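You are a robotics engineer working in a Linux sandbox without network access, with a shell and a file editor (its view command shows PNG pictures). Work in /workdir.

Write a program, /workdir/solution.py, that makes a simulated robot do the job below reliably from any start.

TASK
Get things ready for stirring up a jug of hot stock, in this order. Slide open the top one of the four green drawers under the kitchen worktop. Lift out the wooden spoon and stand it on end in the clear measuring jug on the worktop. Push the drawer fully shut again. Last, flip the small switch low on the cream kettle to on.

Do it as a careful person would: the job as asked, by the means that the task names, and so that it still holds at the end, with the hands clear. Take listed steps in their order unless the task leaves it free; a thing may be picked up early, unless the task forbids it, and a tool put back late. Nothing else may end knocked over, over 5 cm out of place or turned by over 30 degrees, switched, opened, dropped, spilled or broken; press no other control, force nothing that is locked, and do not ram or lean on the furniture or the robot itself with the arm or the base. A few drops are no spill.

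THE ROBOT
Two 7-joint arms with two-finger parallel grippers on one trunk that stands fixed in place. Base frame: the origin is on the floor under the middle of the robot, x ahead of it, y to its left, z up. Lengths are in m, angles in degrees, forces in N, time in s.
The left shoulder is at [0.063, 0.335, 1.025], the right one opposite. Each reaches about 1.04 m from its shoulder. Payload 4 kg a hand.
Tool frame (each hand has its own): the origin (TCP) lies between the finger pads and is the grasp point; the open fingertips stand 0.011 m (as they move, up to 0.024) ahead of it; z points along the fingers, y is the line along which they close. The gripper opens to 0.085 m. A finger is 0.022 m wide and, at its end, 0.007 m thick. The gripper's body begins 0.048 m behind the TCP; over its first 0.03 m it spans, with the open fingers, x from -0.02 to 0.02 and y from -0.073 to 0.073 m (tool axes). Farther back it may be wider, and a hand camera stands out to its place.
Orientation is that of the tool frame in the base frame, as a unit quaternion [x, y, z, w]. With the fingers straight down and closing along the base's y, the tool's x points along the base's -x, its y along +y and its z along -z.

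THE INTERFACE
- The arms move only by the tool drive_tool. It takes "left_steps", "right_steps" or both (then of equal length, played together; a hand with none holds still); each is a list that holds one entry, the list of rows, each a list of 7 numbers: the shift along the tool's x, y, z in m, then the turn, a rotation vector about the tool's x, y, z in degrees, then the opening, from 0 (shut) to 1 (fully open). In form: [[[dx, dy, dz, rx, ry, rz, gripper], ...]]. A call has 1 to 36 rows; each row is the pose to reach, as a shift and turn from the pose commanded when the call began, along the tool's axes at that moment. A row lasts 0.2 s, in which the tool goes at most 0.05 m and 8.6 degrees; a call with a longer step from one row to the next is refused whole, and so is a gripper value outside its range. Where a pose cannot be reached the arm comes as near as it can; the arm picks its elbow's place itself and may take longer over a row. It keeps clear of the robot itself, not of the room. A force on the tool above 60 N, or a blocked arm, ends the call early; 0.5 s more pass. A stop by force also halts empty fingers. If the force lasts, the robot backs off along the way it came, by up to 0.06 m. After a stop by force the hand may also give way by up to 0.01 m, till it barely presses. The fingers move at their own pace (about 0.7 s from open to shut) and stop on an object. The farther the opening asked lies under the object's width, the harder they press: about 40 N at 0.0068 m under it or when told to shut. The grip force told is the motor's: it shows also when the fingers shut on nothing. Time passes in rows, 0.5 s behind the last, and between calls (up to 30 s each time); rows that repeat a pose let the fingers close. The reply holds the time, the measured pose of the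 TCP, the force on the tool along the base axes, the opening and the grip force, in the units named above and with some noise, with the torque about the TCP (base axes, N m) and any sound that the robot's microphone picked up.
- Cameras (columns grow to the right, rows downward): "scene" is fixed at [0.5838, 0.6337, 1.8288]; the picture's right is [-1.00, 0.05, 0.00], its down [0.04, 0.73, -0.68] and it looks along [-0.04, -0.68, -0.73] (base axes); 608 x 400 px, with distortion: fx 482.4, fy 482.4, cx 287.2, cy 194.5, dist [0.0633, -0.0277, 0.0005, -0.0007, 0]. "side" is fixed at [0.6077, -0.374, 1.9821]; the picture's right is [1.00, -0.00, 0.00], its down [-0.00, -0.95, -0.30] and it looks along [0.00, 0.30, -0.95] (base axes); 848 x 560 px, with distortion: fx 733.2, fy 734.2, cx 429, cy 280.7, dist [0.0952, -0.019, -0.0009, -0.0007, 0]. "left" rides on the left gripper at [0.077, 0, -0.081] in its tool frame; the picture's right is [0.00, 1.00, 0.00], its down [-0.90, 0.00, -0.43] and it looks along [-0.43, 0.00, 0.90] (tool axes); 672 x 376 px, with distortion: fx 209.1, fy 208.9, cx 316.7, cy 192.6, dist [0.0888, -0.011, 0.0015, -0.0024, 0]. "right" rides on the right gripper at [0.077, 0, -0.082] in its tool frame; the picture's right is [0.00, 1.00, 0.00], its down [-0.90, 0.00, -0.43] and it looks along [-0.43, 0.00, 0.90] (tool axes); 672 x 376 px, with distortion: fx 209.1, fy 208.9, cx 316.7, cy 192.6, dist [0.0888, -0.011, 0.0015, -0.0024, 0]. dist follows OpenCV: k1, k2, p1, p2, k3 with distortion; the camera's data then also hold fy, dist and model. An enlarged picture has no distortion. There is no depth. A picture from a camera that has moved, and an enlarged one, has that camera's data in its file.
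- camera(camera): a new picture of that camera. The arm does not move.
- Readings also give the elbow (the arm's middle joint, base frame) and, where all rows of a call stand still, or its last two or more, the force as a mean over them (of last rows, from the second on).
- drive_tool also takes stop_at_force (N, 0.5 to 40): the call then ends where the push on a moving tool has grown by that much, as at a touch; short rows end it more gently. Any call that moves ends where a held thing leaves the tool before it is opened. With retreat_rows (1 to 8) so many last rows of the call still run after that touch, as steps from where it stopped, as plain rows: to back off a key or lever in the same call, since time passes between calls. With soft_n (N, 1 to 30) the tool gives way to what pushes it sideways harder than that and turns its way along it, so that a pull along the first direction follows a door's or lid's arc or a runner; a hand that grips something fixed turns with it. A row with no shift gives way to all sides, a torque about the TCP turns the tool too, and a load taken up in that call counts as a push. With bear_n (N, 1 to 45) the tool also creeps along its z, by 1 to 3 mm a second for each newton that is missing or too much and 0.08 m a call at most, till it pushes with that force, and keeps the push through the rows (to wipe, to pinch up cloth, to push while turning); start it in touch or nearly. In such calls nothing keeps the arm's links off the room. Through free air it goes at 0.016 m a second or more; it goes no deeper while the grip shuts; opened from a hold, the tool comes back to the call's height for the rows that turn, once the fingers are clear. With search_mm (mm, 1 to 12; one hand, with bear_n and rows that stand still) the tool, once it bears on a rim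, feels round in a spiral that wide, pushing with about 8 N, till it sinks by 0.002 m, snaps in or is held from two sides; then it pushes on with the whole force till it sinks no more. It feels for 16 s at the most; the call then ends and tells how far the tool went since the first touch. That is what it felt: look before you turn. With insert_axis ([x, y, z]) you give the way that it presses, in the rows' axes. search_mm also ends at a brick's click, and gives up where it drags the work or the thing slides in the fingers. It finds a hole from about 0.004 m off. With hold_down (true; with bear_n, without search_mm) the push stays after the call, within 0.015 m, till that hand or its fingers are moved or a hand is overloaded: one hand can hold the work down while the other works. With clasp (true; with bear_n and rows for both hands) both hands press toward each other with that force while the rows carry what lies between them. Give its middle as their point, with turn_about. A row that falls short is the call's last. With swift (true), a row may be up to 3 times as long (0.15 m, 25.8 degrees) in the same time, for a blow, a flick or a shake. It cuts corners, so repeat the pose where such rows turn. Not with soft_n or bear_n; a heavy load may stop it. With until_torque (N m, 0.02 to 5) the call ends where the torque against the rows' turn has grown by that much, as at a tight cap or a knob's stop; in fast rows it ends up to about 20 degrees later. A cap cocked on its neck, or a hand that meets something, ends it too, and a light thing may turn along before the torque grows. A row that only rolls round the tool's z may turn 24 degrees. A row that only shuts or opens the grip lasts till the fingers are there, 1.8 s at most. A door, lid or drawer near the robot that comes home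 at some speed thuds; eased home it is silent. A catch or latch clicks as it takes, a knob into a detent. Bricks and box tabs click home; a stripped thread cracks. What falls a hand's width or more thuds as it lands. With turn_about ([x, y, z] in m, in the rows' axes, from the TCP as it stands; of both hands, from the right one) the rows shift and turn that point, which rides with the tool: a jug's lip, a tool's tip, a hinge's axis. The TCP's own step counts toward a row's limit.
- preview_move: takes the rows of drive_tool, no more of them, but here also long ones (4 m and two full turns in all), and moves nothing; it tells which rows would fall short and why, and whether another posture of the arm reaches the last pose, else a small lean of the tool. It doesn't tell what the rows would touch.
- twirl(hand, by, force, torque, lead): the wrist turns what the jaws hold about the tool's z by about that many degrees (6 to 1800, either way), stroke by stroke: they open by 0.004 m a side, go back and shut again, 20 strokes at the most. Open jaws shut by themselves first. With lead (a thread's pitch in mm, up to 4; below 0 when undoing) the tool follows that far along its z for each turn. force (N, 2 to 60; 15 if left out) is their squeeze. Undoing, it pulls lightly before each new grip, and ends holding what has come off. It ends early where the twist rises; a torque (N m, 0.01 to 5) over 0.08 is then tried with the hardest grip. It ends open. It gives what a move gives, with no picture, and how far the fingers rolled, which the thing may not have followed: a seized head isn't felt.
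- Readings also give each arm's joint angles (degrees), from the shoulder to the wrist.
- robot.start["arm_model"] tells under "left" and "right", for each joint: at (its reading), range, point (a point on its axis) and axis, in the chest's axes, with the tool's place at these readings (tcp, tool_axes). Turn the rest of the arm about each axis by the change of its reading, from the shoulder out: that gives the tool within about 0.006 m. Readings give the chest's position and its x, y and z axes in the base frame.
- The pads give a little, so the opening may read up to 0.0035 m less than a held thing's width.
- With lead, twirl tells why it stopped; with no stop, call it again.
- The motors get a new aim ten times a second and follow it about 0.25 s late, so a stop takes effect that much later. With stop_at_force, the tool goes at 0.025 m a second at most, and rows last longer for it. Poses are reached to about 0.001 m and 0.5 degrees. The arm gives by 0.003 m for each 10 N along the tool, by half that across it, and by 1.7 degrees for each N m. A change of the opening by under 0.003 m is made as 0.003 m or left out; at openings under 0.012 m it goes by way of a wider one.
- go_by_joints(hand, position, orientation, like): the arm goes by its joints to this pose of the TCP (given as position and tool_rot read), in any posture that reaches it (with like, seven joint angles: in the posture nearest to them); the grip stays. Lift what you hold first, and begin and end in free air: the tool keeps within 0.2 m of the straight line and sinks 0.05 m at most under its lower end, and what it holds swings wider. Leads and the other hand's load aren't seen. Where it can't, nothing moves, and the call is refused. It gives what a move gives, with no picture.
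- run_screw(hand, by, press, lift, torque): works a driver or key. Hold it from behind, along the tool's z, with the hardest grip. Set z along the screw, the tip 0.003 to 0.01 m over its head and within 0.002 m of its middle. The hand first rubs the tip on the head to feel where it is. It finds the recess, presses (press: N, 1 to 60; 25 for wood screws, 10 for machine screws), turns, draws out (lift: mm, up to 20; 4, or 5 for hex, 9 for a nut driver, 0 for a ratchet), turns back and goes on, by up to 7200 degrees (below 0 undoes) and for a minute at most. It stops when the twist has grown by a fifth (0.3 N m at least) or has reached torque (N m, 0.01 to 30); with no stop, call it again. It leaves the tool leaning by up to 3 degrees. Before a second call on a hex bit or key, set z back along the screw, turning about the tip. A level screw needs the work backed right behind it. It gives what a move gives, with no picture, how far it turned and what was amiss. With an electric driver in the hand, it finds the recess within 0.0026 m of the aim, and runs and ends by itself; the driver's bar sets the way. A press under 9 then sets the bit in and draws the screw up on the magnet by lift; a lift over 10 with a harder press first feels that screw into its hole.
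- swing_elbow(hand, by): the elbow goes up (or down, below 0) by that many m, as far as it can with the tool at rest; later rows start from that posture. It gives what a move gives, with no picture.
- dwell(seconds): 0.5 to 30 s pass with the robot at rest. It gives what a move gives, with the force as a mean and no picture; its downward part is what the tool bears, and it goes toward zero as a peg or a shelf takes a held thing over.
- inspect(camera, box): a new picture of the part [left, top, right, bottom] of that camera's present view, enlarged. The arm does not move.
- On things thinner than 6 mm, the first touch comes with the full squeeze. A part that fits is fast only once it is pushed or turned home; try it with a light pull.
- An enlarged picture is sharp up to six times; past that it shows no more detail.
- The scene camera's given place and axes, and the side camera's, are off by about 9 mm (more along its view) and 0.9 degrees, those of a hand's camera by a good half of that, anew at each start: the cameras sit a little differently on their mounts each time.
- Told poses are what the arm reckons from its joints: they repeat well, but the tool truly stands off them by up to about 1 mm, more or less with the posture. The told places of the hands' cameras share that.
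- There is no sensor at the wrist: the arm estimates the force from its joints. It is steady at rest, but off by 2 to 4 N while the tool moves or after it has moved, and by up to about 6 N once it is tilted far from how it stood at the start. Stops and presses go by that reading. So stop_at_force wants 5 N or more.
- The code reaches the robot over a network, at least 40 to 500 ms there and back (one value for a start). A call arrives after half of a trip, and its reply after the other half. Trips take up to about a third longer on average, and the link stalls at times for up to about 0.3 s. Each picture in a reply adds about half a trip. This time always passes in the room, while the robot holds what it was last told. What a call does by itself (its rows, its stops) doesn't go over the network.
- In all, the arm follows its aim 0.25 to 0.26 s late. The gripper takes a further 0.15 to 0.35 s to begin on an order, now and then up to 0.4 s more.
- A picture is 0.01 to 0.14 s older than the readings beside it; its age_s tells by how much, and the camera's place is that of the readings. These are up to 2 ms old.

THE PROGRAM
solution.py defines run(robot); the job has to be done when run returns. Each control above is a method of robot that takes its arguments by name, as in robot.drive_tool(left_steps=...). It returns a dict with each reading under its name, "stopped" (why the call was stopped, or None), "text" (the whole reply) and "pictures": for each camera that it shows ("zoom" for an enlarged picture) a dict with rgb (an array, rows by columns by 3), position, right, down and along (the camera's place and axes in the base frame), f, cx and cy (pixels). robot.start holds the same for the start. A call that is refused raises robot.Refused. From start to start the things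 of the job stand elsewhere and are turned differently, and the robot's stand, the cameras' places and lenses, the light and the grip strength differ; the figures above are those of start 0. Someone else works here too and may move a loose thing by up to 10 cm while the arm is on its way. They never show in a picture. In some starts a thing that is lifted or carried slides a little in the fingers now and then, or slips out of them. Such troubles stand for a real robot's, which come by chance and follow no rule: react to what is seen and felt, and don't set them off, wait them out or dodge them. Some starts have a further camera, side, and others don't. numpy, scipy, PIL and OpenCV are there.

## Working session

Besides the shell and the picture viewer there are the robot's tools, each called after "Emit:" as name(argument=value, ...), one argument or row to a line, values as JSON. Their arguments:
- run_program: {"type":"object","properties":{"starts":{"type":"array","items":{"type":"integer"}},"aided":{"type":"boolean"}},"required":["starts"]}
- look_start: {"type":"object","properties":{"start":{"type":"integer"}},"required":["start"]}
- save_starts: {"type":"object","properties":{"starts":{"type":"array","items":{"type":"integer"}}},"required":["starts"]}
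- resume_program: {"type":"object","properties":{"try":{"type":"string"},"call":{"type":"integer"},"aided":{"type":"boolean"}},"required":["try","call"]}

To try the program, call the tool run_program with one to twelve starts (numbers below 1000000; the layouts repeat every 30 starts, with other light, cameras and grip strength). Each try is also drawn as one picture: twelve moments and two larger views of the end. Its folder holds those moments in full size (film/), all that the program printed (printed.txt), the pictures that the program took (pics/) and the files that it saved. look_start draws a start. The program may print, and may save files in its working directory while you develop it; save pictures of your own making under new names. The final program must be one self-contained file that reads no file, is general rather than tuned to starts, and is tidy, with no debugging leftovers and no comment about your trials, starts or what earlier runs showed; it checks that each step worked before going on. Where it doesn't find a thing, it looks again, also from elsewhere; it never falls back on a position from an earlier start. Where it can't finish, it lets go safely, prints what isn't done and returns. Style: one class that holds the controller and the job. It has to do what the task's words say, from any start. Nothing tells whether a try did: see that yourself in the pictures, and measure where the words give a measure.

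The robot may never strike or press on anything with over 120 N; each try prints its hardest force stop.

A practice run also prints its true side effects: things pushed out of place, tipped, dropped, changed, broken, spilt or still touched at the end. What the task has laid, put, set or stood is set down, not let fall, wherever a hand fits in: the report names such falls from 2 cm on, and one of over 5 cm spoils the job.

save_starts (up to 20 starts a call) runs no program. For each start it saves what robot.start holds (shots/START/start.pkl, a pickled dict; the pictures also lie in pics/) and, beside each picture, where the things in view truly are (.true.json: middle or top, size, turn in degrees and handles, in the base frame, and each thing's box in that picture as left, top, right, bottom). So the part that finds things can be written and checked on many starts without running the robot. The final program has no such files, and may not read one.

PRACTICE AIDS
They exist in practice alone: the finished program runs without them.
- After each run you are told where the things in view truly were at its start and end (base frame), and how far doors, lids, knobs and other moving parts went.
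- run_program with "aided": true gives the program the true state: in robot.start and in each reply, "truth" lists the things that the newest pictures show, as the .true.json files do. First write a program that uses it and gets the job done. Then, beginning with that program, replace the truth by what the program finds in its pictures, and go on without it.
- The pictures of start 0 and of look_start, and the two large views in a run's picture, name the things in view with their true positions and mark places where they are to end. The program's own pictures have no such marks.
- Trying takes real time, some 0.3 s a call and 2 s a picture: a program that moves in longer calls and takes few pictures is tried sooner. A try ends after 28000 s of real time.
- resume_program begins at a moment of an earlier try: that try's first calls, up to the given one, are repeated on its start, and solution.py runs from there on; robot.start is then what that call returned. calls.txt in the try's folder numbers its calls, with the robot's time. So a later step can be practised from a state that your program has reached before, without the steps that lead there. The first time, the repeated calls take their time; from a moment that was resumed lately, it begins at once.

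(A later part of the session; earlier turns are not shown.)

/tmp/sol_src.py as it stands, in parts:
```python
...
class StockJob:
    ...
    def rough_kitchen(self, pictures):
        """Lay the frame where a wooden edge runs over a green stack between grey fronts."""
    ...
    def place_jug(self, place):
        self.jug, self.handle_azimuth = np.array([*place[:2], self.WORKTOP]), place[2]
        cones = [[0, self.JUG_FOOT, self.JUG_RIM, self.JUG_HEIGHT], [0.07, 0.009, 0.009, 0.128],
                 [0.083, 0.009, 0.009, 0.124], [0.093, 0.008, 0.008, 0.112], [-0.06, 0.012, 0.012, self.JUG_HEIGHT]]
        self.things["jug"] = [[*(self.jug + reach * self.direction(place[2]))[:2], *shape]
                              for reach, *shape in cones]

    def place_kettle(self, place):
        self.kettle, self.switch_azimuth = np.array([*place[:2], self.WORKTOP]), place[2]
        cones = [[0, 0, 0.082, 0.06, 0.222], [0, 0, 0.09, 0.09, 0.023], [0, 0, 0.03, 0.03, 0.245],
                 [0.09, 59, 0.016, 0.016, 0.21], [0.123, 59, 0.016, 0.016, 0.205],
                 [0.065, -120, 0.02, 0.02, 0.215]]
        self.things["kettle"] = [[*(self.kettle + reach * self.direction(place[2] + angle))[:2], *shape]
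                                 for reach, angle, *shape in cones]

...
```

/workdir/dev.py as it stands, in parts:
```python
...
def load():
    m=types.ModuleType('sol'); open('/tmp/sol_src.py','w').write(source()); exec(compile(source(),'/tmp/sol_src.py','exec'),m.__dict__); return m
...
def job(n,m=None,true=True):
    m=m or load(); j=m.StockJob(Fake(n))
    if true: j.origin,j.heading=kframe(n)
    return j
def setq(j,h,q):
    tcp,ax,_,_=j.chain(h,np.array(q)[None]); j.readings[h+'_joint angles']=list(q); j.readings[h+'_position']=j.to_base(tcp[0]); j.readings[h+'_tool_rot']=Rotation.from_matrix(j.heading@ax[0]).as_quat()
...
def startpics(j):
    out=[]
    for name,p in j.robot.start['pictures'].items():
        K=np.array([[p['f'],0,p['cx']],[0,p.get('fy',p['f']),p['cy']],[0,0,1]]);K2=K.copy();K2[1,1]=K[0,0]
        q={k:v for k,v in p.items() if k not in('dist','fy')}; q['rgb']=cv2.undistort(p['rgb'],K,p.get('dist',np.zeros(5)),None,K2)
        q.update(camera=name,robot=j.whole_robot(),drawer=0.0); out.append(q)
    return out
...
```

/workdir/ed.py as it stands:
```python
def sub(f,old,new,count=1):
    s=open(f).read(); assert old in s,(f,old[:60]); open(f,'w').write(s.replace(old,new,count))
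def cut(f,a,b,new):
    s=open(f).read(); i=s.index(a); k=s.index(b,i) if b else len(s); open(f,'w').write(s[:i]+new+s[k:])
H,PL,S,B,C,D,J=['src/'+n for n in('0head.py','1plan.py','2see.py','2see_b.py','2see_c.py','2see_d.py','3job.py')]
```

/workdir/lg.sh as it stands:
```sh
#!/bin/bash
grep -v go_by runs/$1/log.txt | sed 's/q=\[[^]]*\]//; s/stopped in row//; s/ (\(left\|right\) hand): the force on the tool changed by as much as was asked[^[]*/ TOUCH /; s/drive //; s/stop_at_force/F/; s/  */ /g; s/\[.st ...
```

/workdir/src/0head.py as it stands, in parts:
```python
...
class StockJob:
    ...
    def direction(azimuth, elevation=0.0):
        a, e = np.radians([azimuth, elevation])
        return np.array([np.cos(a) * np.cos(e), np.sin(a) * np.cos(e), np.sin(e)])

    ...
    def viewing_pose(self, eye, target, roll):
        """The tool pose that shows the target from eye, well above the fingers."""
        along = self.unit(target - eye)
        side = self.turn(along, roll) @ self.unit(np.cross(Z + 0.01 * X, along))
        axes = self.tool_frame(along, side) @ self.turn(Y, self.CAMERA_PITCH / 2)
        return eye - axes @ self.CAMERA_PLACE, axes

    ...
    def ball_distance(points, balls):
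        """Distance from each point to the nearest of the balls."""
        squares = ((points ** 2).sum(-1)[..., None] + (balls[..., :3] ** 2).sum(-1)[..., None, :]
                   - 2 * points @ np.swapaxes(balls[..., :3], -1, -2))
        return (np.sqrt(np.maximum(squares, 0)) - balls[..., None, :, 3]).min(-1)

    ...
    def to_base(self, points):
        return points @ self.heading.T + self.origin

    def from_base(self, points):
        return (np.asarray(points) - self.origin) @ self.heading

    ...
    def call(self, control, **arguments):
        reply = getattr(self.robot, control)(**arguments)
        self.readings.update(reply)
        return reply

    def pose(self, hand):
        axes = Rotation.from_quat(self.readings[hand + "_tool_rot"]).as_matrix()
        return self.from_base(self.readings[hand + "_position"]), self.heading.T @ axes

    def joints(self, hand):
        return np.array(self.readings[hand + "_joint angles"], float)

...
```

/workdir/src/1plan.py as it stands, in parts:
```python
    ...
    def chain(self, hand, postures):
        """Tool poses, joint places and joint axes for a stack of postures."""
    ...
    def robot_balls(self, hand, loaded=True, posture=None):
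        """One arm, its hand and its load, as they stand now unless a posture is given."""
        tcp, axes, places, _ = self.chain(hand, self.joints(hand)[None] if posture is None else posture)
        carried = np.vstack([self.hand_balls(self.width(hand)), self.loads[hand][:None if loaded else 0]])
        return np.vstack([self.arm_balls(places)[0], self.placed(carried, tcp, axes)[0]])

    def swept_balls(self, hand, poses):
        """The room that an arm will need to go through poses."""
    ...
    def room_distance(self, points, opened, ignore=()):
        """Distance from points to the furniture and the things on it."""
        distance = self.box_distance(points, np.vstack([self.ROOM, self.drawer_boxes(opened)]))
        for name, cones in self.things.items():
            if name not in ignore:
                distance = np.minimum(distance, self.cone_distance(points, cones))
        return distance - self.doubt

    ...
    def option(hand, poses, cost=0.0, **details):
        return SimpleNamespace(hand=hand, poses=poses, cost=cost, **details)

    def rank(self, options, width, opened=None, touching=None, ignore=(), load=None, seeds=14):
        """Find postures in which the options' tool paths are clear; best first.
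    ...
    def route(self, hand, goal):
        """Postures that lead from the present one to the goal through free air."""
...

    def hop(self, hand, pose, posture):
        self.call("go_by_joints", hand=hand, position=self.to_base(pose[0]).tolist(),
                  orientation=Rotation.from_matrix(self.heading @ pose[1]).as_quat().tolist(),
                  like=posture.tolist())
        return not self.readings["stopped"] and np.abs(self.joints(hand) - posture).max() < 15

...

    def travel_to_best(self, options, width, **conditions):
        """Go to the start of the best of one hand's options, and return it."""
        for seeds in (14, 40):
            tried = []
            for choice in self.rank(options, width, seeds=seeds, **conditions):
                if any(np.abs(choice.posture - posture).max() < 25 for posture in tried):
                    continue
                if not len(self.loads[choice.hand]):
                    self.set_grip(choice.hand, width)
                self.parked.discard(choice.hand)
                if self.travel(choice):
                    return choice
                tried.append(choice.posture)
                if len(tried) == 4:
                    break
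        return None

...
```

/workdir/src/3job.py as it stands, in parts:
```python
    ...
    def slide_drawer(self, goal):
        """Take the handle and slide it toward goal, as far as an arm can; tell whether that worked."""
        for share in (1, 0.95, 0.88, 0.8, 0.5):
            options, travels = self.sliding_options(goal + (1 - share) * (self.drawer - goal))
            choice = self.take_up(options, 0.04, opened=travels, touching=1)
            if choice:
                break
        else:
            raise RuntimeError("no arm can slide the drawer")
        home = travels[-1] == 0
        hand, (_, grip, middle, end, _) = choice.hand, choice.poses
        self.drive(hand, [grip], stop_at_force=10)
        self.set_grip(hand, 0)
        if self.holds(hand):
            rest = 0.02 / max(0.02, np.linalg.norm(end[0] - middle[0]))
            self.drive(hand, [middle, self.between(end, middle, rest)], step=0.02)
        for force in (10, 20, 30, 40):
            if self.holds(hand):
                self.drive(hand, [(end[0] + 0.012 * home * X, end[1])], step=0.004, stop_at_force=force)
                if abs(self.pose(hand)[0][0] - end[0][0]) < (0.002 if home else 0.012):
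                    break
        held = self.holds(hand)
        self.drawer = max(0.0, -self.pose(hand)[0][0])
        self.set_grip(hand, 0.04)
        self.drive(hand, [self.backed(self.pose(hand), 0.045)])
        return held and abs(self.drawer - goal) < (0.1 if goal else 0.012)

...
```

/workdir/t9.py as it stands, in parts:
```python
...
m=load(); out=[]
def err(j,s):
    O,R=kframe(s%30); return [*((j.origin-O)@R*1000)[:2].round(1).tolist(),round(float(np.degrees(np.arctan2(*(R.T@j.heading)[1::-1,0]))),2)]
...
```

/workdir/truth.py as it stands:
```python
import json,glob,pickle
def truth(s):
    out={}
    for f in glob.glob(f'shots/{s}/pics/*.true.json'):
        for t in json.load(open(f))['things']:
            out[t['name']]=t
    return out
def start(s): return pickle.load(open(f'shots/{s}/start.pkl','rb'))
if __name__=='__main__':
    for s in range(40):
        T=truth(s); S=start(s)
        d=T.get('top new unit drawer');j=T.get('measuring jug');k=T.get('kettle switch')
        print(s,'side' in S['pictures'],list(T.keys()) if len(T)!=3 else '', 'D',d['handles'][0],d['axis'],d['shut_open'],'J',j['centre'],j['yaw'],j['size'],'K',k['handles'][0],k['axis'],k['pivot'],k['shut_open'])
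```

```bash
cd /workdir && cat dbg.py e7.py; cat t9.py | head -40; cat t30.py; python sm.py '018_*'
```

```text
import pickle, time
class Dev(StockJob):
    """debug wrapper"""
    def __init__(self, robot):
        super().__init__(robot); self.truth={}; self.n=0; self.note(robot.start)
    def log(self,*a):
        with open('log.txt','a') as f: print(*a,file=f)
    def note(self,rep):
        for t in rep.get('truth') or []: self.truth[t['name']]=t
    def true_frame(self):
        d=self.truth['top new unit drawer']; x=-self.unit(d['axis'])
        return (np.array(d['handles'][0])+x*d['now'])*[1,1,0],np.column_stack([x,np.cross(Z,x),Z])
    def call(self,control,**a):
        try: rep=super().call(control,**a)
        except self.robot.Refused as e:
            self.log('  REFUSED',control,str(e)[:200]); raise
        self.note(rep); self.n+=1
        h=a.get('hand') or ('left' if 'left_steps' in a else 'right' if 'right_steps' in a else None)
        if h and control!='preview_move':
            extra={k:v for k,v in a.items() if k in('stop_at_force','soft_n','bear_n')}
            snd=[l for l in rep['text'].split('\n') if not l.startswith(('t:','left','right','chest'))]
            dq=np.abs(self.joints(h)-a['like']).max().round() if 'like' in a else ''
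            self.log(f"  #{self.n} t={rep['t']} {control[:5]} {h[0]} p={np.round(self.pose(h)[0],3)} F={np.round(self.force(h),1)} w={self.width(h)} q={np.round(self.joints(h)).astype(int).tolist()} {dq} {extra or ''} {rep['stopped'] or ''} {snd or ''}")
        for name,pic in (rep.get('pictures') or {}).items():
            ok,jpg=cv2.imencode('.png',pic['rgb'])
            pickle.dump({'pic':{k:v for k,v in pic.items() if k!='rgb'},'png':jpg,'camera':a.get('camera'),'box':a.get('box'),'truth':rep.get('truth'),'origin':self.origin,'heading':self.heading,'drawer':self.drawer,'stage':getattr(self,'stage',''),
                'read':{k:v for k,v in self.readings.items() if k not in('text','truth','arm_model','pictures')}},open(f'p{self.n:03d}.pkl','wb'))
        return rep
    def tspoon(j):
        t=j.truth['wooden spoon']; c=j.from_base(t['centre']); h=j.from_base(t['handles'][0]); a=j.unit(c-h)
        return c,a,t
    def say(j,*a): j.log('>>',*a)
import functools
def _wrap(name,show):
    f=getattr(StockJob,name)
    def g(j,*a,**k):
        old=getattr(j,'stage','')
        if show is None: j.stage=name; j.say(name)
        r=f(j,*a,**k); j.stage=old
        if show: j.say(name,show(j,r,a))
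        return r
    setattr(Dev,name,g)
R=lambda v,n=3: np.round(np.array(v,float),n).tolist() if v is not None else None
def ferr(j):
    if 'top new unit drawer' not in j.truth: return ''
    O,Hd=j.true_frame(); return R([*((j.origin-O)@Hd*1000)[:2],np.degrees(np.arctan2(*(Hd.T@j.heading)[1::-1,0]))],1)
def tsp(j):
    if 'wooden spoon' not in j.truth: return ''
    c,a,t=j.tspoon(); return 'true',R(c-.15*a),R(a,2)
for n in 'survey open_drawer find_spoon close_on_spoon pick_up_spoon bring_over_jug watch_spoon lower_into_jug spoon_stands shut_drawer see_drawer look_at_worktop_again press_switch lamp_is_lit spoon_lies let_go lay_back'.split(): _wrap(n,None)
_wrap('rough_kitchen',lambda j,r,a:(round(r),ferr(j)))
_wrap('fit_bars',lambda j,r,a:(R(r,2),ferr(j)))
_wrap('match',lambda j,r,a:(a[1].__name__,len(a[0]),R(r[0]),R(r[1],2)))
_wrap('lying_spoon',lambda j,r,a:(R(r[0][0]),R(r[0][1],2),R(r[1:],2),tsp(j)))
_wrap('lamp_glow',lambda j,r,a:R(r,0))
_wrap('slide_drawer',lambda j,r,a:(r,R(j.drawer)))
_wrap('standing_spoon',lambda j,r,a:(R(r[0][0]),R(r[0][1],2),tsp(j)))
_m=Dev.maximise
def mx(j,*a,**k):
    r=_m(j,*a,**k)
    if j.stage=='see_drawer': j.say('bar',R(r[0],4),R(r[1],2))
    return r
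Dev.maximise=mx
_tb=Dev.travel_to_best
def tb(j,o,*a,**k):
    r=_tb(j,o,*a,**k)
    if r is None: j.say('NO WAY',j.stage,len(o))
    elif hasattr(r,'pinch'): j.say('pinch',r.hand,r.pinch.place,getattr(r.pinch,'tilt',''),R(r.pinch.width),R(r.pinch.pose[0]),len(r.poses))
    return r
Dev.travel_to_best=tb
def run(robot):
    j=Dev(robot); t0=time.process_time()
    try: j.do_job()
    finally:
        j.say('cpu',round(time.process_time()-t0),'t',j.readings['t']); pickle.dump(j.mounts,open('mounts.pkl','wb'))
from dev import *
m=load(); out=[]
def err(j,s):
    O,R=kframe(s%30); return [*((j.origin-O)@R*1000)[:2].round(1).tolist(),round(float(np.degrees(np.arctan2(*(R.T@j.heading)[1::-1,0]))),2)]
if __name__=='__main__':
  for s in range(40):
    j=job(s,m,False); P=startpics(j); t=time.time(); v=j.rough_kitchen(P); e=err(j,s); t=time.time()-t
    v2=j.rough_kitchen([p for p in P if p['camera'] in m.HANDS])
    print(s,e,round(v),'|',err(j,s),round(v2),end='\n' if s%2 else '     ')
  print(t)
from dev import *
m=load(); np.set_printoptions(precision=3,suppress=True,linewidth=150); X,Y,Z=np.eye(3)
r='015_start40'; j,P=runjob(r,m); d=shot(P[-1]['file']); j.origin,j.heading=d['origin'],d['heading']; j.drawer=d['drawer']
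j.place_jug([.066,-.289,90]); j.place_kettle([.252,-.128,230]); j.place_spoon((np.array([-.003,-.37,1.191]),np.array([.25,.31,-.92])),.015)
print({h:(j.pose(h)[0],j.joints(h)) for h in m.HANDS})
o,tr=j.sliding_options(0)
for seeds in (14,40):
  R=j.rank(o,.04,opened=tr,touching=1,ignore=m.HANDS,seeds=seeds); print(seeds,{h:sum(c.hand==h for c in R) for h in m.HANDS})
j.things.pop('spoon')
R=j.rank(o,.04,opened=tr,touching=1,ignore=m.HANDS); print({h:sum(c.hand==h for c in R) for h in m.HANDS})
j.drawer=0; o,tr=j.sliding_options(.447)
R=j.rank(o,.04,opened=tr,touching=1,ignore=m.HANDS); print({h:sum(c.hand==h for c in R) for h in m.HANDS})
j.drawer=d['drawer']; j.place_spoon((np.array([-.003,-.37,1.191]),np.array([.25,.31,-.92])),.015)
o,tr=j.sliding_options(0)
for c in j.rank(o,.04,opened=tr,touching=1,seeds=40):
    t=time.time(); w=j.route(c.hand,c.posture); print(c.posture.round(),w and len(w),w and np.abs(np.diff([j.joints('right')]+w,axis=0)).max(1).round(),round(time.time()-t,2))
018_44 v149 fr(.76,-.1,.5,-.2) j(.068,-.288,.49) k.74 d.457 raker.14 liftr.08 held(1,.62) j(.065,-.287,.52) lean20@-125 NOWAY:shut_drawer d.002 bar(-.0035,.92) j(.068,-.286,.43) k.73 L209 t311.7
018_46 v249 fr(.69,.6,-.2,-.2) j(.067,-.289,.5) k.75 d.457 liftr.08 held(-2,.67) j(.067,-.292,.54) lean20@-134 d.001 bar(-.0021,.89) j(.067,-.288,.46) k.72 L184 t294.7
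018_49 v213 fr(.66,-.8,-1.6,.2) j(.067,-.287,.49) k.73 d.457 liftr.08 REF held(0,.78) held(-0,.7) held(-0,.77) j(.067,-.288,.52) lean18@158 d.0 bar(-.003,.89) j(.066,-.287,.43) k.74 L182 t333.3
018_50 v115 fr(.61,.6,5.4,.0) j(.066,-.293,.49) k.71 d.262 dragr.08 liftr.08 held(1,.79) j(.064,-.296,.56) lean20@-149 d.0 bar(-.0011,.88) j(.068,-.292,.39) k.64 L203 t362.8
018_51 v163 fr(.78,2.1,-1.2,-.8) j(.068,-.288,.47) k.74 d.453 liftr.08 held(-2,.7) j(.068,-.285,.49) lean20@-133 d.002 bar(-.0053,.93) j(.068,-.289,.39) k.73 L198 t312.9
018_52 v250 fr(.71,.5,.9,-.4) j(.068,-.289,.46) k.73 d.457 liftr.08 held(5,.54) held(-0,.57) j(.071,-.287,.41) REF REF REF REF lean20@-150 REF d.002 bar(.0016,.82) j(.069,-.288,.41) k.73 L193 t362.0
018_53 v247 fr(.7,.1,4.0,.0) j(.067,-.292,.5) k.73 d.458 liftr.08 NOWAY:watch_spoon NOWAY:watch_spoon lean20@-135 d.001 bar(-.0024,.9) j(.068,-.29,.43) k.72 L214 t337.7
018_54 v236 fr(.75,-4.2,-.2,-.0) j(.068,-.291,.44) k.64 NOWAY:open_drawer d.458 liftl.06 REF REF REF held(-1,.68) j(.07,-.289,.48) lean18@-138 d.0 bar(.0016,.9) j(.069,-.29,.45) k.69 L224 t329.3
018_55 v306 fr(.72,1.1,.5,-.1) j(.067,-.289,.48) k.71 NOWAY:open_drawer NOWAY:open_drawer d.4 liftr.1 held(0,.77) j(.068,-.289,.37) lean20@-137 REF d.0 bar(-.0035,.93) j(.066,-.288,.42) k.71 REF L219 t384.2
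018_56 v270 fr(.75,.1,.1,-.8) j(.068,-.288,.43) k.74 d.449 liftr.08 REF held(-3,.65) j(.066,-.28,.53) lean20@-134 d.001 bar(-.0015,.87) j(.069,-.288,.41) k.72 L200 t382.8
018_57 v214 fr(.7,.9,.6,-.8) j(.05,-.237,.42) k.69 d.273 dragr.024 dragr.024 liftr.08 held(-2,.73) j(.052,-.232,.29) NOWAY:look_at_worktop_again j(.046,-.233,.47) k.72 REF lean20@-142 d.001 bar(-.0048,.93) j(.051,-.237,.45) k.7 L195 t447.4
018_58 v215 fr(.75,-.2,-.1,.1) j(.067,-.29,.5) k.76 d.458 dragr.2 liftr.08 liftr.08 held(0,.71) j(.067,-.289,.5) lean20@-126 d.001 bar(-.0023,.88) j(.067,-.289,.44) k.75 L190 t299.4
```

```bash
cd /workdir && cat > t32.py <<'E'
from dev import *
from t9 import err,m
import os
for s in sorted(int(x) for x in os.listdir('shots') if x.isdigit() and int(x)>=1000):
    j=job(s,m,False); P=startpics(j); v=j.rough_kitchen(P); e=err(j,s)
    v2=j.rough_kitchen([p for p in P if p['camera'] in m.HANDS])
    print(s,s%30,len(P),e,round(v),'|',err(j,s),round(v2))
E
time python t32.py; grep -h REFUSED runs/018*/log.txt | cut -c1-220 | sort | uniq -c
```

```text
1005 15 4 [7.5, -8.8, 1.12] 218 | [4.4, -13.1, 1.12] 180
1018 28 4 [4.4, 6.9, 0.0] 164 | [-1.9, 6.9, -1.12] 125
1020 0 4 [4.4, -6.3, -0.38] 288 | [7.5, -6.3, -0.38] 160
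1021 1 4 [-4.4, -2.1, 0.75] 282 | [-0.0, -6.5, 0.38] 188
1022 2 4 [-7.8, -8.3, -0.38] 101 | [-10.0, -10.5, -0.0] 68
1025 5 4 [5.6, -5.9, 0.38] 253 | [2.5, 21.9, -0.38] 157
1029 9 4 [6.8, 23.4, -0.0] 263 | [-6.0, 23.0, -0.0] 132
1038 18 4 [7.3, 4.7, 1.12] 247 | [8.7, -2.8, 1.12] 165
1040 20 4 [-0.2, 6.0, 0.38] 178 | [-3.3, 2.9, 0.0] 105
1047 27 4 [-3.2, -28.5, 1.5] 162 | [-8.0, -14.8, -0.0] 132
1049 29 4 [-12.4, -1.8, 1.87] 40 | [-1.8, -0.0, 0.0] 85
1052 2 4 [-2.5, -9.2, -1.12] 189 | [4.2, -2.6, 0.75] 120
1055 5 4 [5.6, -5.9, 0.38] 166 | [5.6, -5.9, 0.38] 112
1068 18 4 [-1.5, 13.5, -0.38] 172 | [1.6, 16.6, -0.38] 119
1070 20 4 [2.9, 9.1, 0.0] 206 | [5.6, -5.9, 0.38] 161
1077 27 4 [16.7, -8.6, 0.38] 185 | [-8.9, 21.5, -0.75] 146
1079 29 4 [3.1, 13.7, 0.0] 158 | [-2.2, -18.1, 0.38] 92
1085 5 4 [3.4, 27.2, 0.75] 270 | [3.4, 27.2, 0.38] 164
1115 5 4 [5.6, -5.9, 0.0] 126 | [1.1, -1.5, -0.38] 80
     13   REFUSED go_by_joints it found no way there; nothing moved
real	0m37.656s
user	0m36.186s
sys	0m5.197s
```

```bash
cd /workdir && ./lg.sh 018_start53 130 | sed -n '/bring_over/,/spoon_stands/p'; ./lg.sh 018_start52 130 | sed -n '/lower_into/,/shut_drawer/p'; grep -B2 -A2 REFUSED runs/018_start52/log.txt | cut -c1-200
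```

```text
>> bring_over_jug
>> watch_spoon
>> NO WAY watch_spoon 840
>> lower_into_jug
 #61 t=179.1 r p=[ .055 -.278 1.271] F=[-.7 -3.6 -1.3] w=.0124 {'F': 5} 12 TOUCH [ as far along as the tool got"]
 #62 t=180.8 r p=[ .055 -.277 1.319] F=[-1.7 -3.1 .6] w=.0124 
>> bring_over_jug
>> watch_spoon
>> NO WAY watch_spoon 840
>> lower_into_jug
 #64 t=188.9 r p=[ .055 -.277 1.179] F=[-1.7 -3.5 -1.6] w=.0124 {'F': 5} 
 #65 t=192.6 r p=[ .054 -.278 1.137] F=[-.8 -3.6 -1.1] w=.0124 {'F': 5} 14 TOUCH [ as far along as the tool got"]
 #66 t=193.7 r p=[ .054 -.277 1.139] F=[-.9 -2.9 -2.5] w=.0124 
 #67 t=195.9 r p=[ .009 -.316 1.132] F=[-2.4 -1.5 -.7] w=.012 
 #68 t=197.9 r p=[ .009 -.316 1.132] F=[-.6 -2.1 -2.1] w=.0604 
 #69 t=199.8 r p=[-.039 -.268 1.15 ] F=[-.3 -3.6 -.4] w=.0604 
>> spoon_stands
>> lower_into_jug
 #70 t=190.5 r p=[ .058 -.272 1.183] F=[ 2.1 -.5 -.5] w=.012 {'F': 5} 
 #71 t=194.3 r p=[ .058 -.273 1.138] F=[ 1.1 -1. -2.5] w=.012 {'F': 5} 15 TOUCH [ as far along as the tool got"]
 #72 t=195.4 r p=[ .058 -.272 1.139] F=[ .2 -.7 -1.9] w=.012 
 #73 t=197.7 r p=[ .005 -.303 1.132] F=[ 1.9 2.3 -.4] w=.012 
 #74 t=199.8 r p=[ .006 -.303 1.133] F=[ 1.6 1.3 -3.8] w=.0601 
 #75 t=201.6 r p=[-.031 -.243 1.137] F=[ 2.5 .8 -1.6] w=.0601 
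>> spoon_stands
 #92 t=247.2 r p=[-.508 -.759 1.15 ] F=[1.9 .4 .7] w=.0848 
>> match ('<lambda>',2,[207.375,-.002,-.001],.66)
>> standing_spoon ([-.021,-.335,1.199],[.29,.15,-.95],('true',[-.021,-.337,1.198],[.29,.17,-.94]))
>> shut_drawer
  #76 t=204.6 go_by r p=[-0.29  -0.314  0.985] F=[-0.4  1.6 -2. ] w=0.0601 q=[85, 49, 47, 99, 18, 89, -110] 0.0   
  #77 t=206.7 go_by r p=[-0.336 -0.45   0.995] F=[-0.3 -1.2 -2.4] w=0.0601 q=[63, 63, 50, 105, 18, 96, -112] 0.0   
  REFUSED go_by_joints it found no way there; nothing moved
  #78 t=210.3 go_by r p=[-0.487 -0.614  1.154] F=[-1.6 -1.  -1. ] w=0.0601 q=[38, 61, 95, 116, 26, 83, -101] 0.0   
  #79 t=213.4 go_by r p=[-0.706 -0.481  1.217] F=[-2.8 -1.2 -0.4] w=0.0601 q=[12, 59, 139, 128, 34, 70, -90] 1.0   
--
  #85 t=230.4 go_by l p=[-0.22  -0.212  1.349] F=[ 0.4  1.3 -1.1] w=0.0853 q=[51, 24, -43, 38, 57, 99, 128] 2.0   
  #87 t=234.0 go_by l p=[-0.311  0.086  1.594] F=[ 0.7 -0.7 -0.7] w=0.0853 q=[24, -8, -42, 34, 49, 101, 119] 1.0   
  REFUSED go_by_joints it found no way there; nothing moved
  REFUSED go_by_joints it found no way there; nothing moved
  REFUSED go_by_joints it found no way there; nothing moved
  #88 t=237.9 go_by l p=[-0.308  0.04   1.769] F=[-0.8 -0.  -1.8] w=0.0853 q=[22, -4, -50, 18, 50, 78, 99] 2.0   
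  #89 t=240.6 go_by l p=[-0.863  0.17   1.584] F=[-1.2  1.5 -2.3] w=0.0853 q=[60, -35, -72, 28, 30, 102, 118] 3.0   
--
  #97 t=261.1 go_by r p=[-0.341 -0.527  1.152] F=[ 1.1  1.2 -1. ] w=0.0399 q=[44, -10, 38, 97, 21, 100, -19] 3.0   
  #98 t=263.9 go_by r p=[-0.326 -0.574  1.24 ] F=[ 1.2 -0.3 -3. ] w=0.0399 q=[33, -16, 1, 110, 56, 101, -1] 2.0   
  REFUSED go_by_joints it found no way there; nothing moved
  #99 t=269.1 go_by r p=[-0.291 -0.173  1.084] F=[-0.2  1.6  1.1] w=0.0399 q=[43, -5, -6, 108, 10, 57, -8] 2.0   
  #100 t=272.5 go_by r p=[-0.368  0.126  1.162] F=[-0.1  0.3  4.6] w=0.0399 q=[50, 6, -16, 106, -36, 13, -15] 0.0   
```

```bash
cd /workdir && cat > t33.py <<'E'
from dev import *
from t9 import err,m
import sys
rows=[]
for s in (1049,1022,5):
    j=job(s,m,False); P=startpics(j); row=[]
    for p in P:
        print(s,p['camera'],round(j.rough_kitchen([p])),err(j,s))
        row.append(cv2.resize(p['rgb'],(400,260)))
    while len(row)<4: row.append(row[0]*0)
    rows.append(np.hstack(row))
cv2.imwrite('v/a.png',np.vstack(rows)[...,::-1])
E
python t33.py
```

```text
1049 scene 22 [219.2, 150.3, -138.0]
1049 right 61 [13.3, -2.7, -0.38]
1049 left 34 [-3.1, 38.4, 0.38]
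1049 side 23 [30.1, -87.5, 0.75]
1022 scene 26 [-156.3, 1037.3, 0.38]
1022 right 39 [2.4, 8.0, 0.75]
1022 left 40 [72.7, 35.0, 30.38]
1022 side 30 [-8.2, 40.7, -0.75]
5 scene 41 [11.8, 0.3, -1.5]
5 right 87 [5.1, 6.9, 1.12]
5 left 40 [3.4, 27.2, -0.38]
5 side 46 [0.3, -439.9, 0.38]
```

View /workdir/v/a.png

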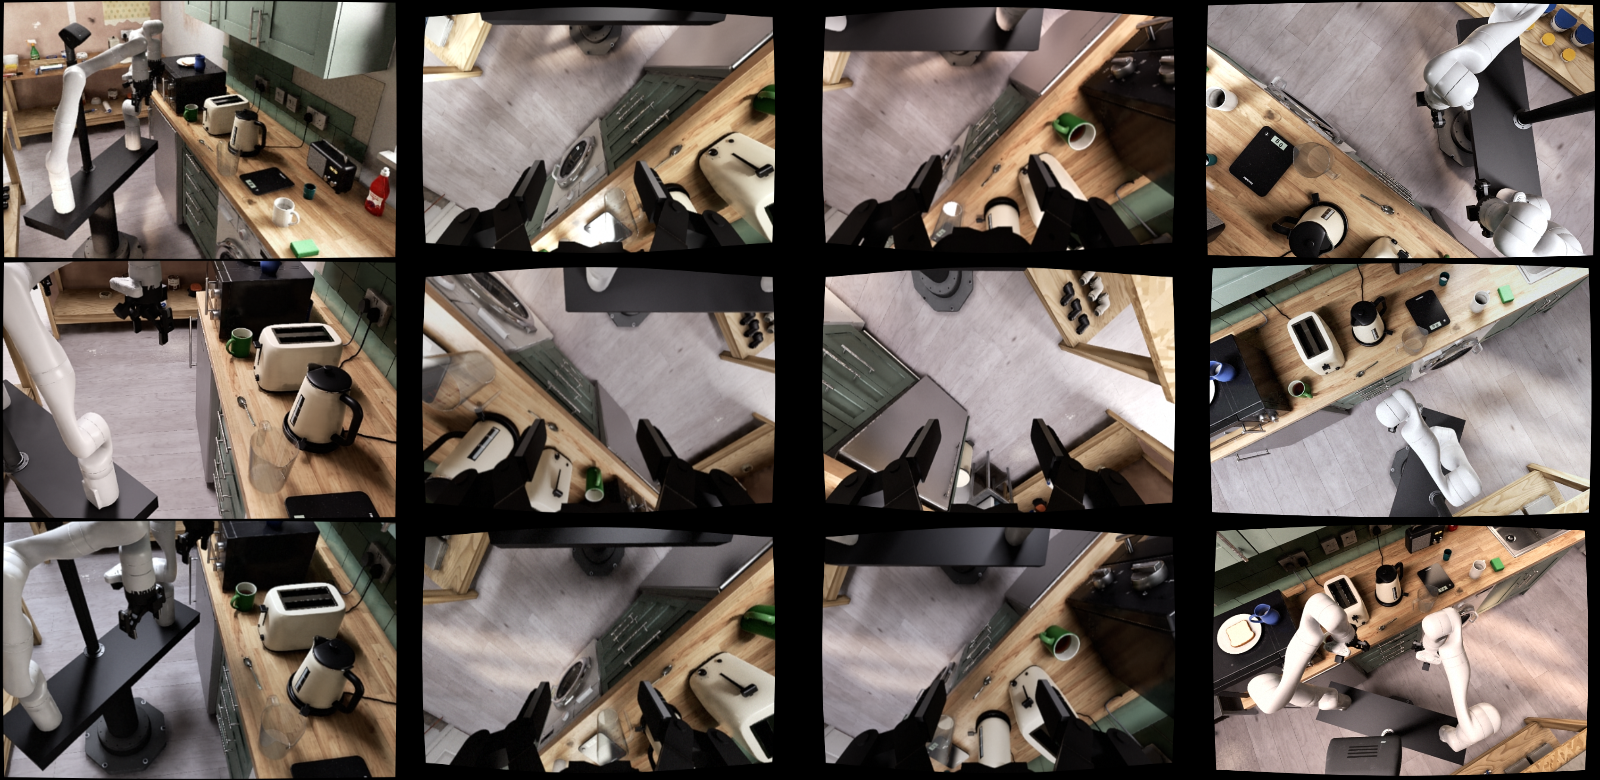

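```bash
cd /workdir && cat > /tmp/ed1.py <<'E'
import sys; sys.path.insert(0,'/workdir')
from ed import *
cut(PL,"    def hop(self","    def travel_to_best",'''    def hop(self, hand, posture, pose=None, halve=True):
        """Go by the joints to a posture, in two halves where the arm finds no way in one."""
        place, axes = pose or [part[0] for part in self.chain(hand, posture[None])[:2]]
        try:
            self.call("go_by_joints", hand=hand, position=self.to_base(place).tolist(),
                      orientation=Rotation.from_matrix(self.heading @ axes).as_quat().tolist(),
                      like=posture.tolist())
        except self.robot.Refused:
            return (halve and self.hop(hand, (self.joints(hand) + posture) / 2, None, False)
                    and self.hop(hand, posture, pose, False))
        return not self.readings["stopped"] and np.abs(self.joints(hand) - posture).max() < 15

    def travel(self, choice):
        """Take the arm to the first pose of a ranked choice, in its posture."""
        hand = choice.hand
        way = self.route(hand, choice.posture)
        if way is None:
            return False
        for end in way:
            start = self.joints(hand)
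            hops = int((np.abs(end - start) / [40, 40, 50, 40, 70, 50, 100]).max()) + 1
            for k in range(1, hops + 1):
                last = end is way[-1] and k == hops
                if not self.hop(hand, start + (end - start) * k / hops, choice.poses[0] if last else None):
                    return False
        return np.linalg.norm(self.pose(hand)[0] - choice.poses[0][0]) < 0.008

''')
sub(J,"for force in (10, 20, 30, 40):","for force in (10, 20, 30, 40)[home:]:")
sub(J,"0.012 * home * X","0.02 * home * X")
E
python /tmp/ed1.py; grep -n -B12 'NO WAY' runs/018_start53/log.txt | head -30 | cut -c1-170; grep ' l p=' runs/018_start53/log.txt | head -30 | tail -12 | cut -c1-150;  ./lg.sh 018_start56 130 | sed -n '/shut_drawer/,/look_at/p'; ./lg.sh 018_start51 130 | sed -n '/shut_drawer/,/look_at/p'
```

```text
50->> lying_spoon ([-0.257, 0.013, 0.766], [0.86, 0.51, 0.0], [12.29, 0.77], ('true', [-0.261, 0.01, 0.764], [0.86, 0.51, 0.02]))
51->> close_on_spoon
52-  #53 t=150.7 drive r p=[-0.208  0.042  0.844] F=[-3.  -1.  -1.2] w=0.036 q=[18, 47, -38, 89, -135, -44, 136]    
53-  #54 t=154.8 drive r p=[-0.196  0.05   0.785] F=[-2.7 -2.3 -0.3] w=0.036 q=[20, 53, -34, 88, -130, -39, 133]  {'stop_at_force': 8}  
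54-  #55 t=156.7 drive r p=[-0.195  0.05   0.786] F=[-2.9 -2.4 -0.2] w=0.0124 q=[20, 53, -34, 88, -130, -39, 133]    
55-  #56 t=160.3 drive r p=[-0.217  0.05   0.936] F=[-2.4 -1.  -2. ] w=0.0124 q=[17, 40, -43, 83, -142, -56, 142]    
56->> bring_over_jug
57-  #57 t=165.3 go_by r p=[-0.184  0.045  1.252] F=[-1.5 -1.7 -1.7] w=0.0124 q=[26, 15, -31, 72, -142, -58, 69] 5.0   
58-  #58 t=170.1 go_by r p=[-0.303 -0.092  1.582] F=[-1.1 -2.  -0.4] w=0.0124 q=[40, -12, -10, 62, -146, -58, -2] 0.0   
59-  #59 t=172.8 go_by r p=[-0.043 -0.202  1.42 ] F=[-3.1 -3.2 -2. ] w=0.0124 q=[39, 18, 18, 47, -146, -65, -34] 3.0   
60-  #60 t=175.8 go_by r p=[ 0.055 -0.277  1.319] F=[-2.5 -5.2 -2.6] w=0.0124 q=[39, 47, 46, 32, -147, -73, -65] 5.0   
61->> watch_spoon
62:>> NO WAY watch_spoon 840
63->> lower_into_jug
64-  #61 t=179.1 drive r p=[ 0.055 -0.278  1.271] F=[-0.7 -3.6 -1.3] w=0.0124 q=[43, 47, 47, 44, -143, -66, -73]  {'stop_at_force': 5} stopped in row 12 (right hand): the
65-  #62 t=180.8 drive r p=[ 0.055 -0.277  1.319] F=[-1.7 -3.1  0.6] w=0.0124 q=[39, 47, 44, 32, -144, -73, -66]    
66->> bring_over_jug
67-  #63 t=182.3 go_by r p=[ 0.054 -0.277  1.318] F=[-1.  -4.1 -2. ] w=0.0124 q=[38, 47, 40, 32, -141, -74, -67] 4.0   
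68->> watch_spoon
69:>> NO WAY watch_spoon 840
  #7 t=12.9 go_by l p=[-0.234  0.032  1.207] F=[ 0.2  0.5 -0.8] w=0.0853 q=[16, 20, -29, 58, 13, 85, 144] 0.0   
  #8 t=15.4 go_by l p=[-0.105 -0.028  1.242] F=[ 0.3  0.7 -1.1] w=0.0853 q=[-1, 30, -55, 58, 25, 58, 143] 0.0   
  #10 t=21.4 go_by l p=[-0.117 -0.003  1.26 ] F=[ 1.6  0.8 -2. ] w=0.0853 q=[-2, 24, -48, 60, 16, 58, 62] 2.0   
  #11 t=26.7 go_by l p=[-0.13   0.023  1.28 ] F=[ 1.1  0.2 -1.8] w=0.0853 q=[-4, 20, -43, 61, 10, 59, -20] 0.0   
  #12 t=31.8 go_by l p=[-0.143  0.048  1.303] F=[-0.3 -0.4 -2.4] w=0.0853 q=[-3, 14, -36, 63, 2, 59, -102] 2.0   
  #14 t=38.5 go_by l p=[-0.066 -0.089  1.24 ] F=[ 1.6 -0.1 -0.9] w=0.0853 q=[25, 32, -20, 45, 16, 59, -7] 1.0   
  #16 t=45.2 go_by l p=[-0.163 -0.085  1.295] F=[ 1.1 -1.  -1.5] w=0.0853 q=[23, 25, -37, 48, 29, 70, 89] 1.0   
  #18 t=49.5 go_by l p=[-0.182  0.405  1.201] F=[-1.2 -1.3 -1.4] w=0.0853 q=[-1, 14, 0, 66, 14, 82, 91] 0.0   
  #19 t=53.0 go_by l p=[-0.518  0.611  1.15 ] F=[ 1.   0.1 -0.2] w=0.0853 q=[-29, 2, 33, 85, -1, 93, 92] 4.0   
>> shut_drawer
 #99 t=278.5 r p=[-.207 -.432 1.335] F=[.7 .3 2.3] w=.0403 
 #108 t=305.7 r p=[-.448 . .796] F=[ 1.2 -2.7 3. ] w=.0403 {'F': 10} 
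 #109 t=307.6 r p=[-.448 . .796] F=[ 3.2 -3. 6. ] w=.0115 
 #110 t=312.9 r p=[-.025 .005 .796] F=[-.6 4. 5. ] w=.0111 
 #111 t=315.3 r p=[-.001 .006 .796] F=[11.4 .7 4.1] w=.0111 {'F': 10} 7 TOUCH [ as far along as the tool got"]
 #112 t=318.0 r p=[. .006 .796] F=[ 2.7 -2.4 4. ] w=.04 ['heard: click']
 #113 t=319.4 r p=[-.049 .005 .808] F=[ 3.3 -1.7 3.9] w=.04 
>> slide_drawer (np.True_,.001)
>> see_drawer
 #114 t=322.4 r p=[-.049 .005 .807] F=[ 3.5 -1.6 4.3] w=.0851 
>> bar [-.0015,.001,.0] .87
>> look_at_worktop_again
>> shut_drawer
 #76 t=204.4 r p=[-.236 -.431 1.302] F=[ 2.3 -.3 .7] w=.0404 
 #85 t=231.8 r p=[-.453 -. .796] F=[.8 .6 3.6] w=.0404 {'F': 10} 
 #86 t=233.7 r p=[-.453 -. .795] F=[.7 1.1 3.5] w=.0116 
 #87 t=239.2 r p=[-.023 .005 .795] F=[-.9 8.9 1.1] w=.0112 
 #88 t=241.0 r p=[-.003 .005 .796] F=[11.2 6.4 1. ] w=.0112 {'F': 10} 5 TOUCH [ as far along as the tool got"]
 #89 t=242.8 r p=[-.002 .005 .795] F=[-10.1 3.7 1.7] w=.0112 {'F': 20} ['heard: click']
 #90 t=245.6 r p=[-.002 .005 .795] F=[ .8 -.6 .9] w=.04 
 #91 t=247.0 r p=[-.033 -. .819] F=[ 2.2 -.3 2.3] w=.04 
>> slide_drawer (np.True_,.002)
>> see_drawer
 #92 t=249.8 r p=[-.033 -.001 .818] F=[ 2.3 -.5 2.5] w=.0853 
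>> bar [-.0053,-.001,.0] .93
>> look_at_worktop_again
```

```bash
cd /workdir && python - <<'E'
from ed import *
sub(J,"""                if abs(self.pose(hand)[0][0] - end[0][0]) < (0.002 if home else 0.012):
""","""                if (end[0] - self.pose(hand)[0])[0] * np.sign(end[0] - grip[0])[0] < (0.002 if home else 0.012):
""")
E
cat t31.py; cat > t34.py <<'E'
from dev import *
m=load(); np.set_printoptions(precision=3,suppress=True,linewidth=150); X,Y,Z=np.eye(3)
j=job(23,m); j.drawer=.458
j.place_jug([.066,-.289,90]); j.place_kettle([.252,-.128,230])
setq(j,'right',[39,47,46,32,-147,-73,-65]); setq(j,'left',[-29,2,33,85,-1,93,92]); j.readings['right_grip_width']=.012
print(j.pose('right'),[j.from_base(j.arms[h].points[1]) for h in m.HANDS])
p,a=j.pose('right'); poses=[(p,a),(p-.14*Z,a),(p-.18*Z,a),(p+[-.045,-.04,-.187],a),(p+[-.09,.01,-.17],a)]
j.reserved=j.swept_balls('right',poses)
t=j.jug+.19*Z
busy=np.vstack([j.robot_balls('right',loaded=False),j.reserved])
from itertools import product
from collections import Counter
for el in (10,20,30,42,55):
  opts=[];blk=Counter()
  for d,az in product((.4,.55,.7,.85,1.,1.15),range(-150,151,15)):
    eye=t-d*j.direction(az,-el); s=np.linspace(eye,t,20)[:-4]
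    if j.room_distance(s,j.drawer,['jug']).min()<.01: blk['room']+=1; continue
    b=j.ball_distance(s,busy).min()<.03
    opts+=[j.option('left',[j.viewing_pose(eye,t,r)],0,key=(d,az,'B' if b else '')) for r in range(0,360,45)]
  R=j.rank(opts,.085); print(el,sorted(Counter(c.key for c in R).items()))
E
python t34.py
```

```text
from dev import *
import sys
m=load(); X,Y,Z=np.eye(3); rng=np.random.default_rng(int(sys.argv[1]))
for n in range(int(sys.argv[2])):
    s=rng.integers(30); j=job(s,m); j.drawer=d=j.drawer_room(); j.place_jug([.067,-.29,90]); j.place_kettle([.252,-.128,-130])
    while True:
        x,y,yaw=rng.uniform(.15,.47),rng.uniform(-.15,.15),rng.uniform(-180,180); a=j.direction(yaw); sp=np.array([x-d,y,.766])-.15*a,a
        b=j.spoon_balls(*sp)
        if j.wall_gap(b)>.01 and (b[:,0]+d).max()<.56 and b[:,0].min()<.02: break
    t=time.time(); out=f'{s} d={d:.2f} ({x:.2f},{y:.2f},{yaw:.0f}) '
    for it in range(7):
        j.doubt=0; r=j.rank(j.lifting_options(sp),.04,touching=1,ignore=m.HANDS)
        if r: out+='LIFT'; break
        r=j.rank(j.raking_options(sp),.04,touching=1,ignore=m.HANDS)
        if r: c=r[0]; w=c.poses[2][0]-c.poses[1][0]; sp=sp[0]+w-.012*j.unit(w),sp[1]; out+='rake | '; continue
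        for j.doubt in (0,-.003,-.006):
            r=j.rank(j.dragging_options(sp),.04,touching=1,ignore=m.HANDS)
            if r: break
        if not r: out+=f'FAIL {sp[0][:2].round(3)} {(sp[0]+.3*sp[1])[:2].round(3)}'; break
        c=r[0]; e,l=j.seen_from(c.poses[1],c.pinch.spoon); P,A=c.poses[-2]; sp=(P+A@e)*[1,1,0]+.766*Z,A@l
        out+=f'{c.pinch.place}/{c.pinch.tilt}/w{c.pinch.width*1000:.0f}/{j.doubt} | '
    print(out,round(time.time()-t),flush=True)
(array([ 0.054, -0.28 ,  1.318]), array([[-0.174,  0.77 ,  0.614],
       [ 0.208,  0.638, -0.741],
       [-0.963, -0.001, -0.271]])) [array([-0.667,  0.339,  1.025]), array([-0.667, -0.33 ,  1.025])]
10 [((0.4, -90, 'B'), 28), ((0.4, -75, 'B'), 34), ((0.4, -60, 'B'), 18), ((0.55, -90, ''), 6), ((0.55, -75, 'B'), 49), ((0.55, -60, 'B'), 54), ((0.55, -45, 'B'), 5), ((0.7, -75, 'B'), 45), ((0.7, -60, 'B'), 60), ((0.7, -45, 'B'), 24), ((0.85, -75, 'B'), 30), ((0.85, -60, 'B'), 47), ((0.85, -45, 'B'), 31), ((0.85, -30, 'B'), 22), ((1.0, -75, ''), 15), ((1.0, -60, 'B'), 24), ((1.0, -45, 'B'), 44), ((1.0, -30, 'B'), 40), ((1.0, -15, 'B'), 8), ((1.15, -60, 'B'), 13), ((1.15, -45, 'B'), 34), ((1.15, -30, 'B'), 19), ((1.15, -15, 'B'), 8)]
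20 [((0.4, -90, 'B'), 20), ((0.4, -75, 'B'), 22), ((0.55, -90, 'B'), 16), ((0.55, -75, 'B'), 49), ((0.55, -60, 'B'), 23), ((0.7, -75, 'B'), 38), ((0.7, -60, 'B'), 54), ((0.7, -45, 'B'), 57), ((0.85, -75, 'B'), 27), ((0.85, -60, 'B'), 45), ((0.85, -45, 'B'), 53), ((0.85, -30, 'B'), 17), ((0.85, 0, 'B'), 5), ((1.0, -75, ''), 4), ((1.0, -60, 'B'), 27), ((1.0, -45, 'B'), 39), ((1.0, -30, 'B'), 19), ((1.15, -60, 'B'), 9), ((1.15, -45, 'B'), 14), ((1.15, -30, 'B'), 13)]
30 [((0.4, -90, 'B'), 20), ((0.55, -75, 'B'), 36), ((0.55, -60, 'B'), 28), ((0.7, -75, 'B'), 29), ((0.7, -60, 'B'), 51), ((0.7, -45, 'B'), 55), ((0.7, -30, 'B'), 21), ((0.85, -75, ''), 8), ((0.85, -60, 'B'), 34), ((0.85, -45, 'B'), 39), ((0.85, -30, 'B'), 18), ((1.0, -60, 'B'), 13), ((1.0, -45, 'B'), 16), ((1.0, -30, 'B'), 11), ((1.15, -45, 'B'), 2)]
42 [((0.7, -60, 'B'), 16), ((0.7, -45, 'B'), 21), ((0.7, -30, 'B'), 13), ((0.85, -45, 'B'), 17), ((0.85, -30, 'B'), 13)]
55 []
```

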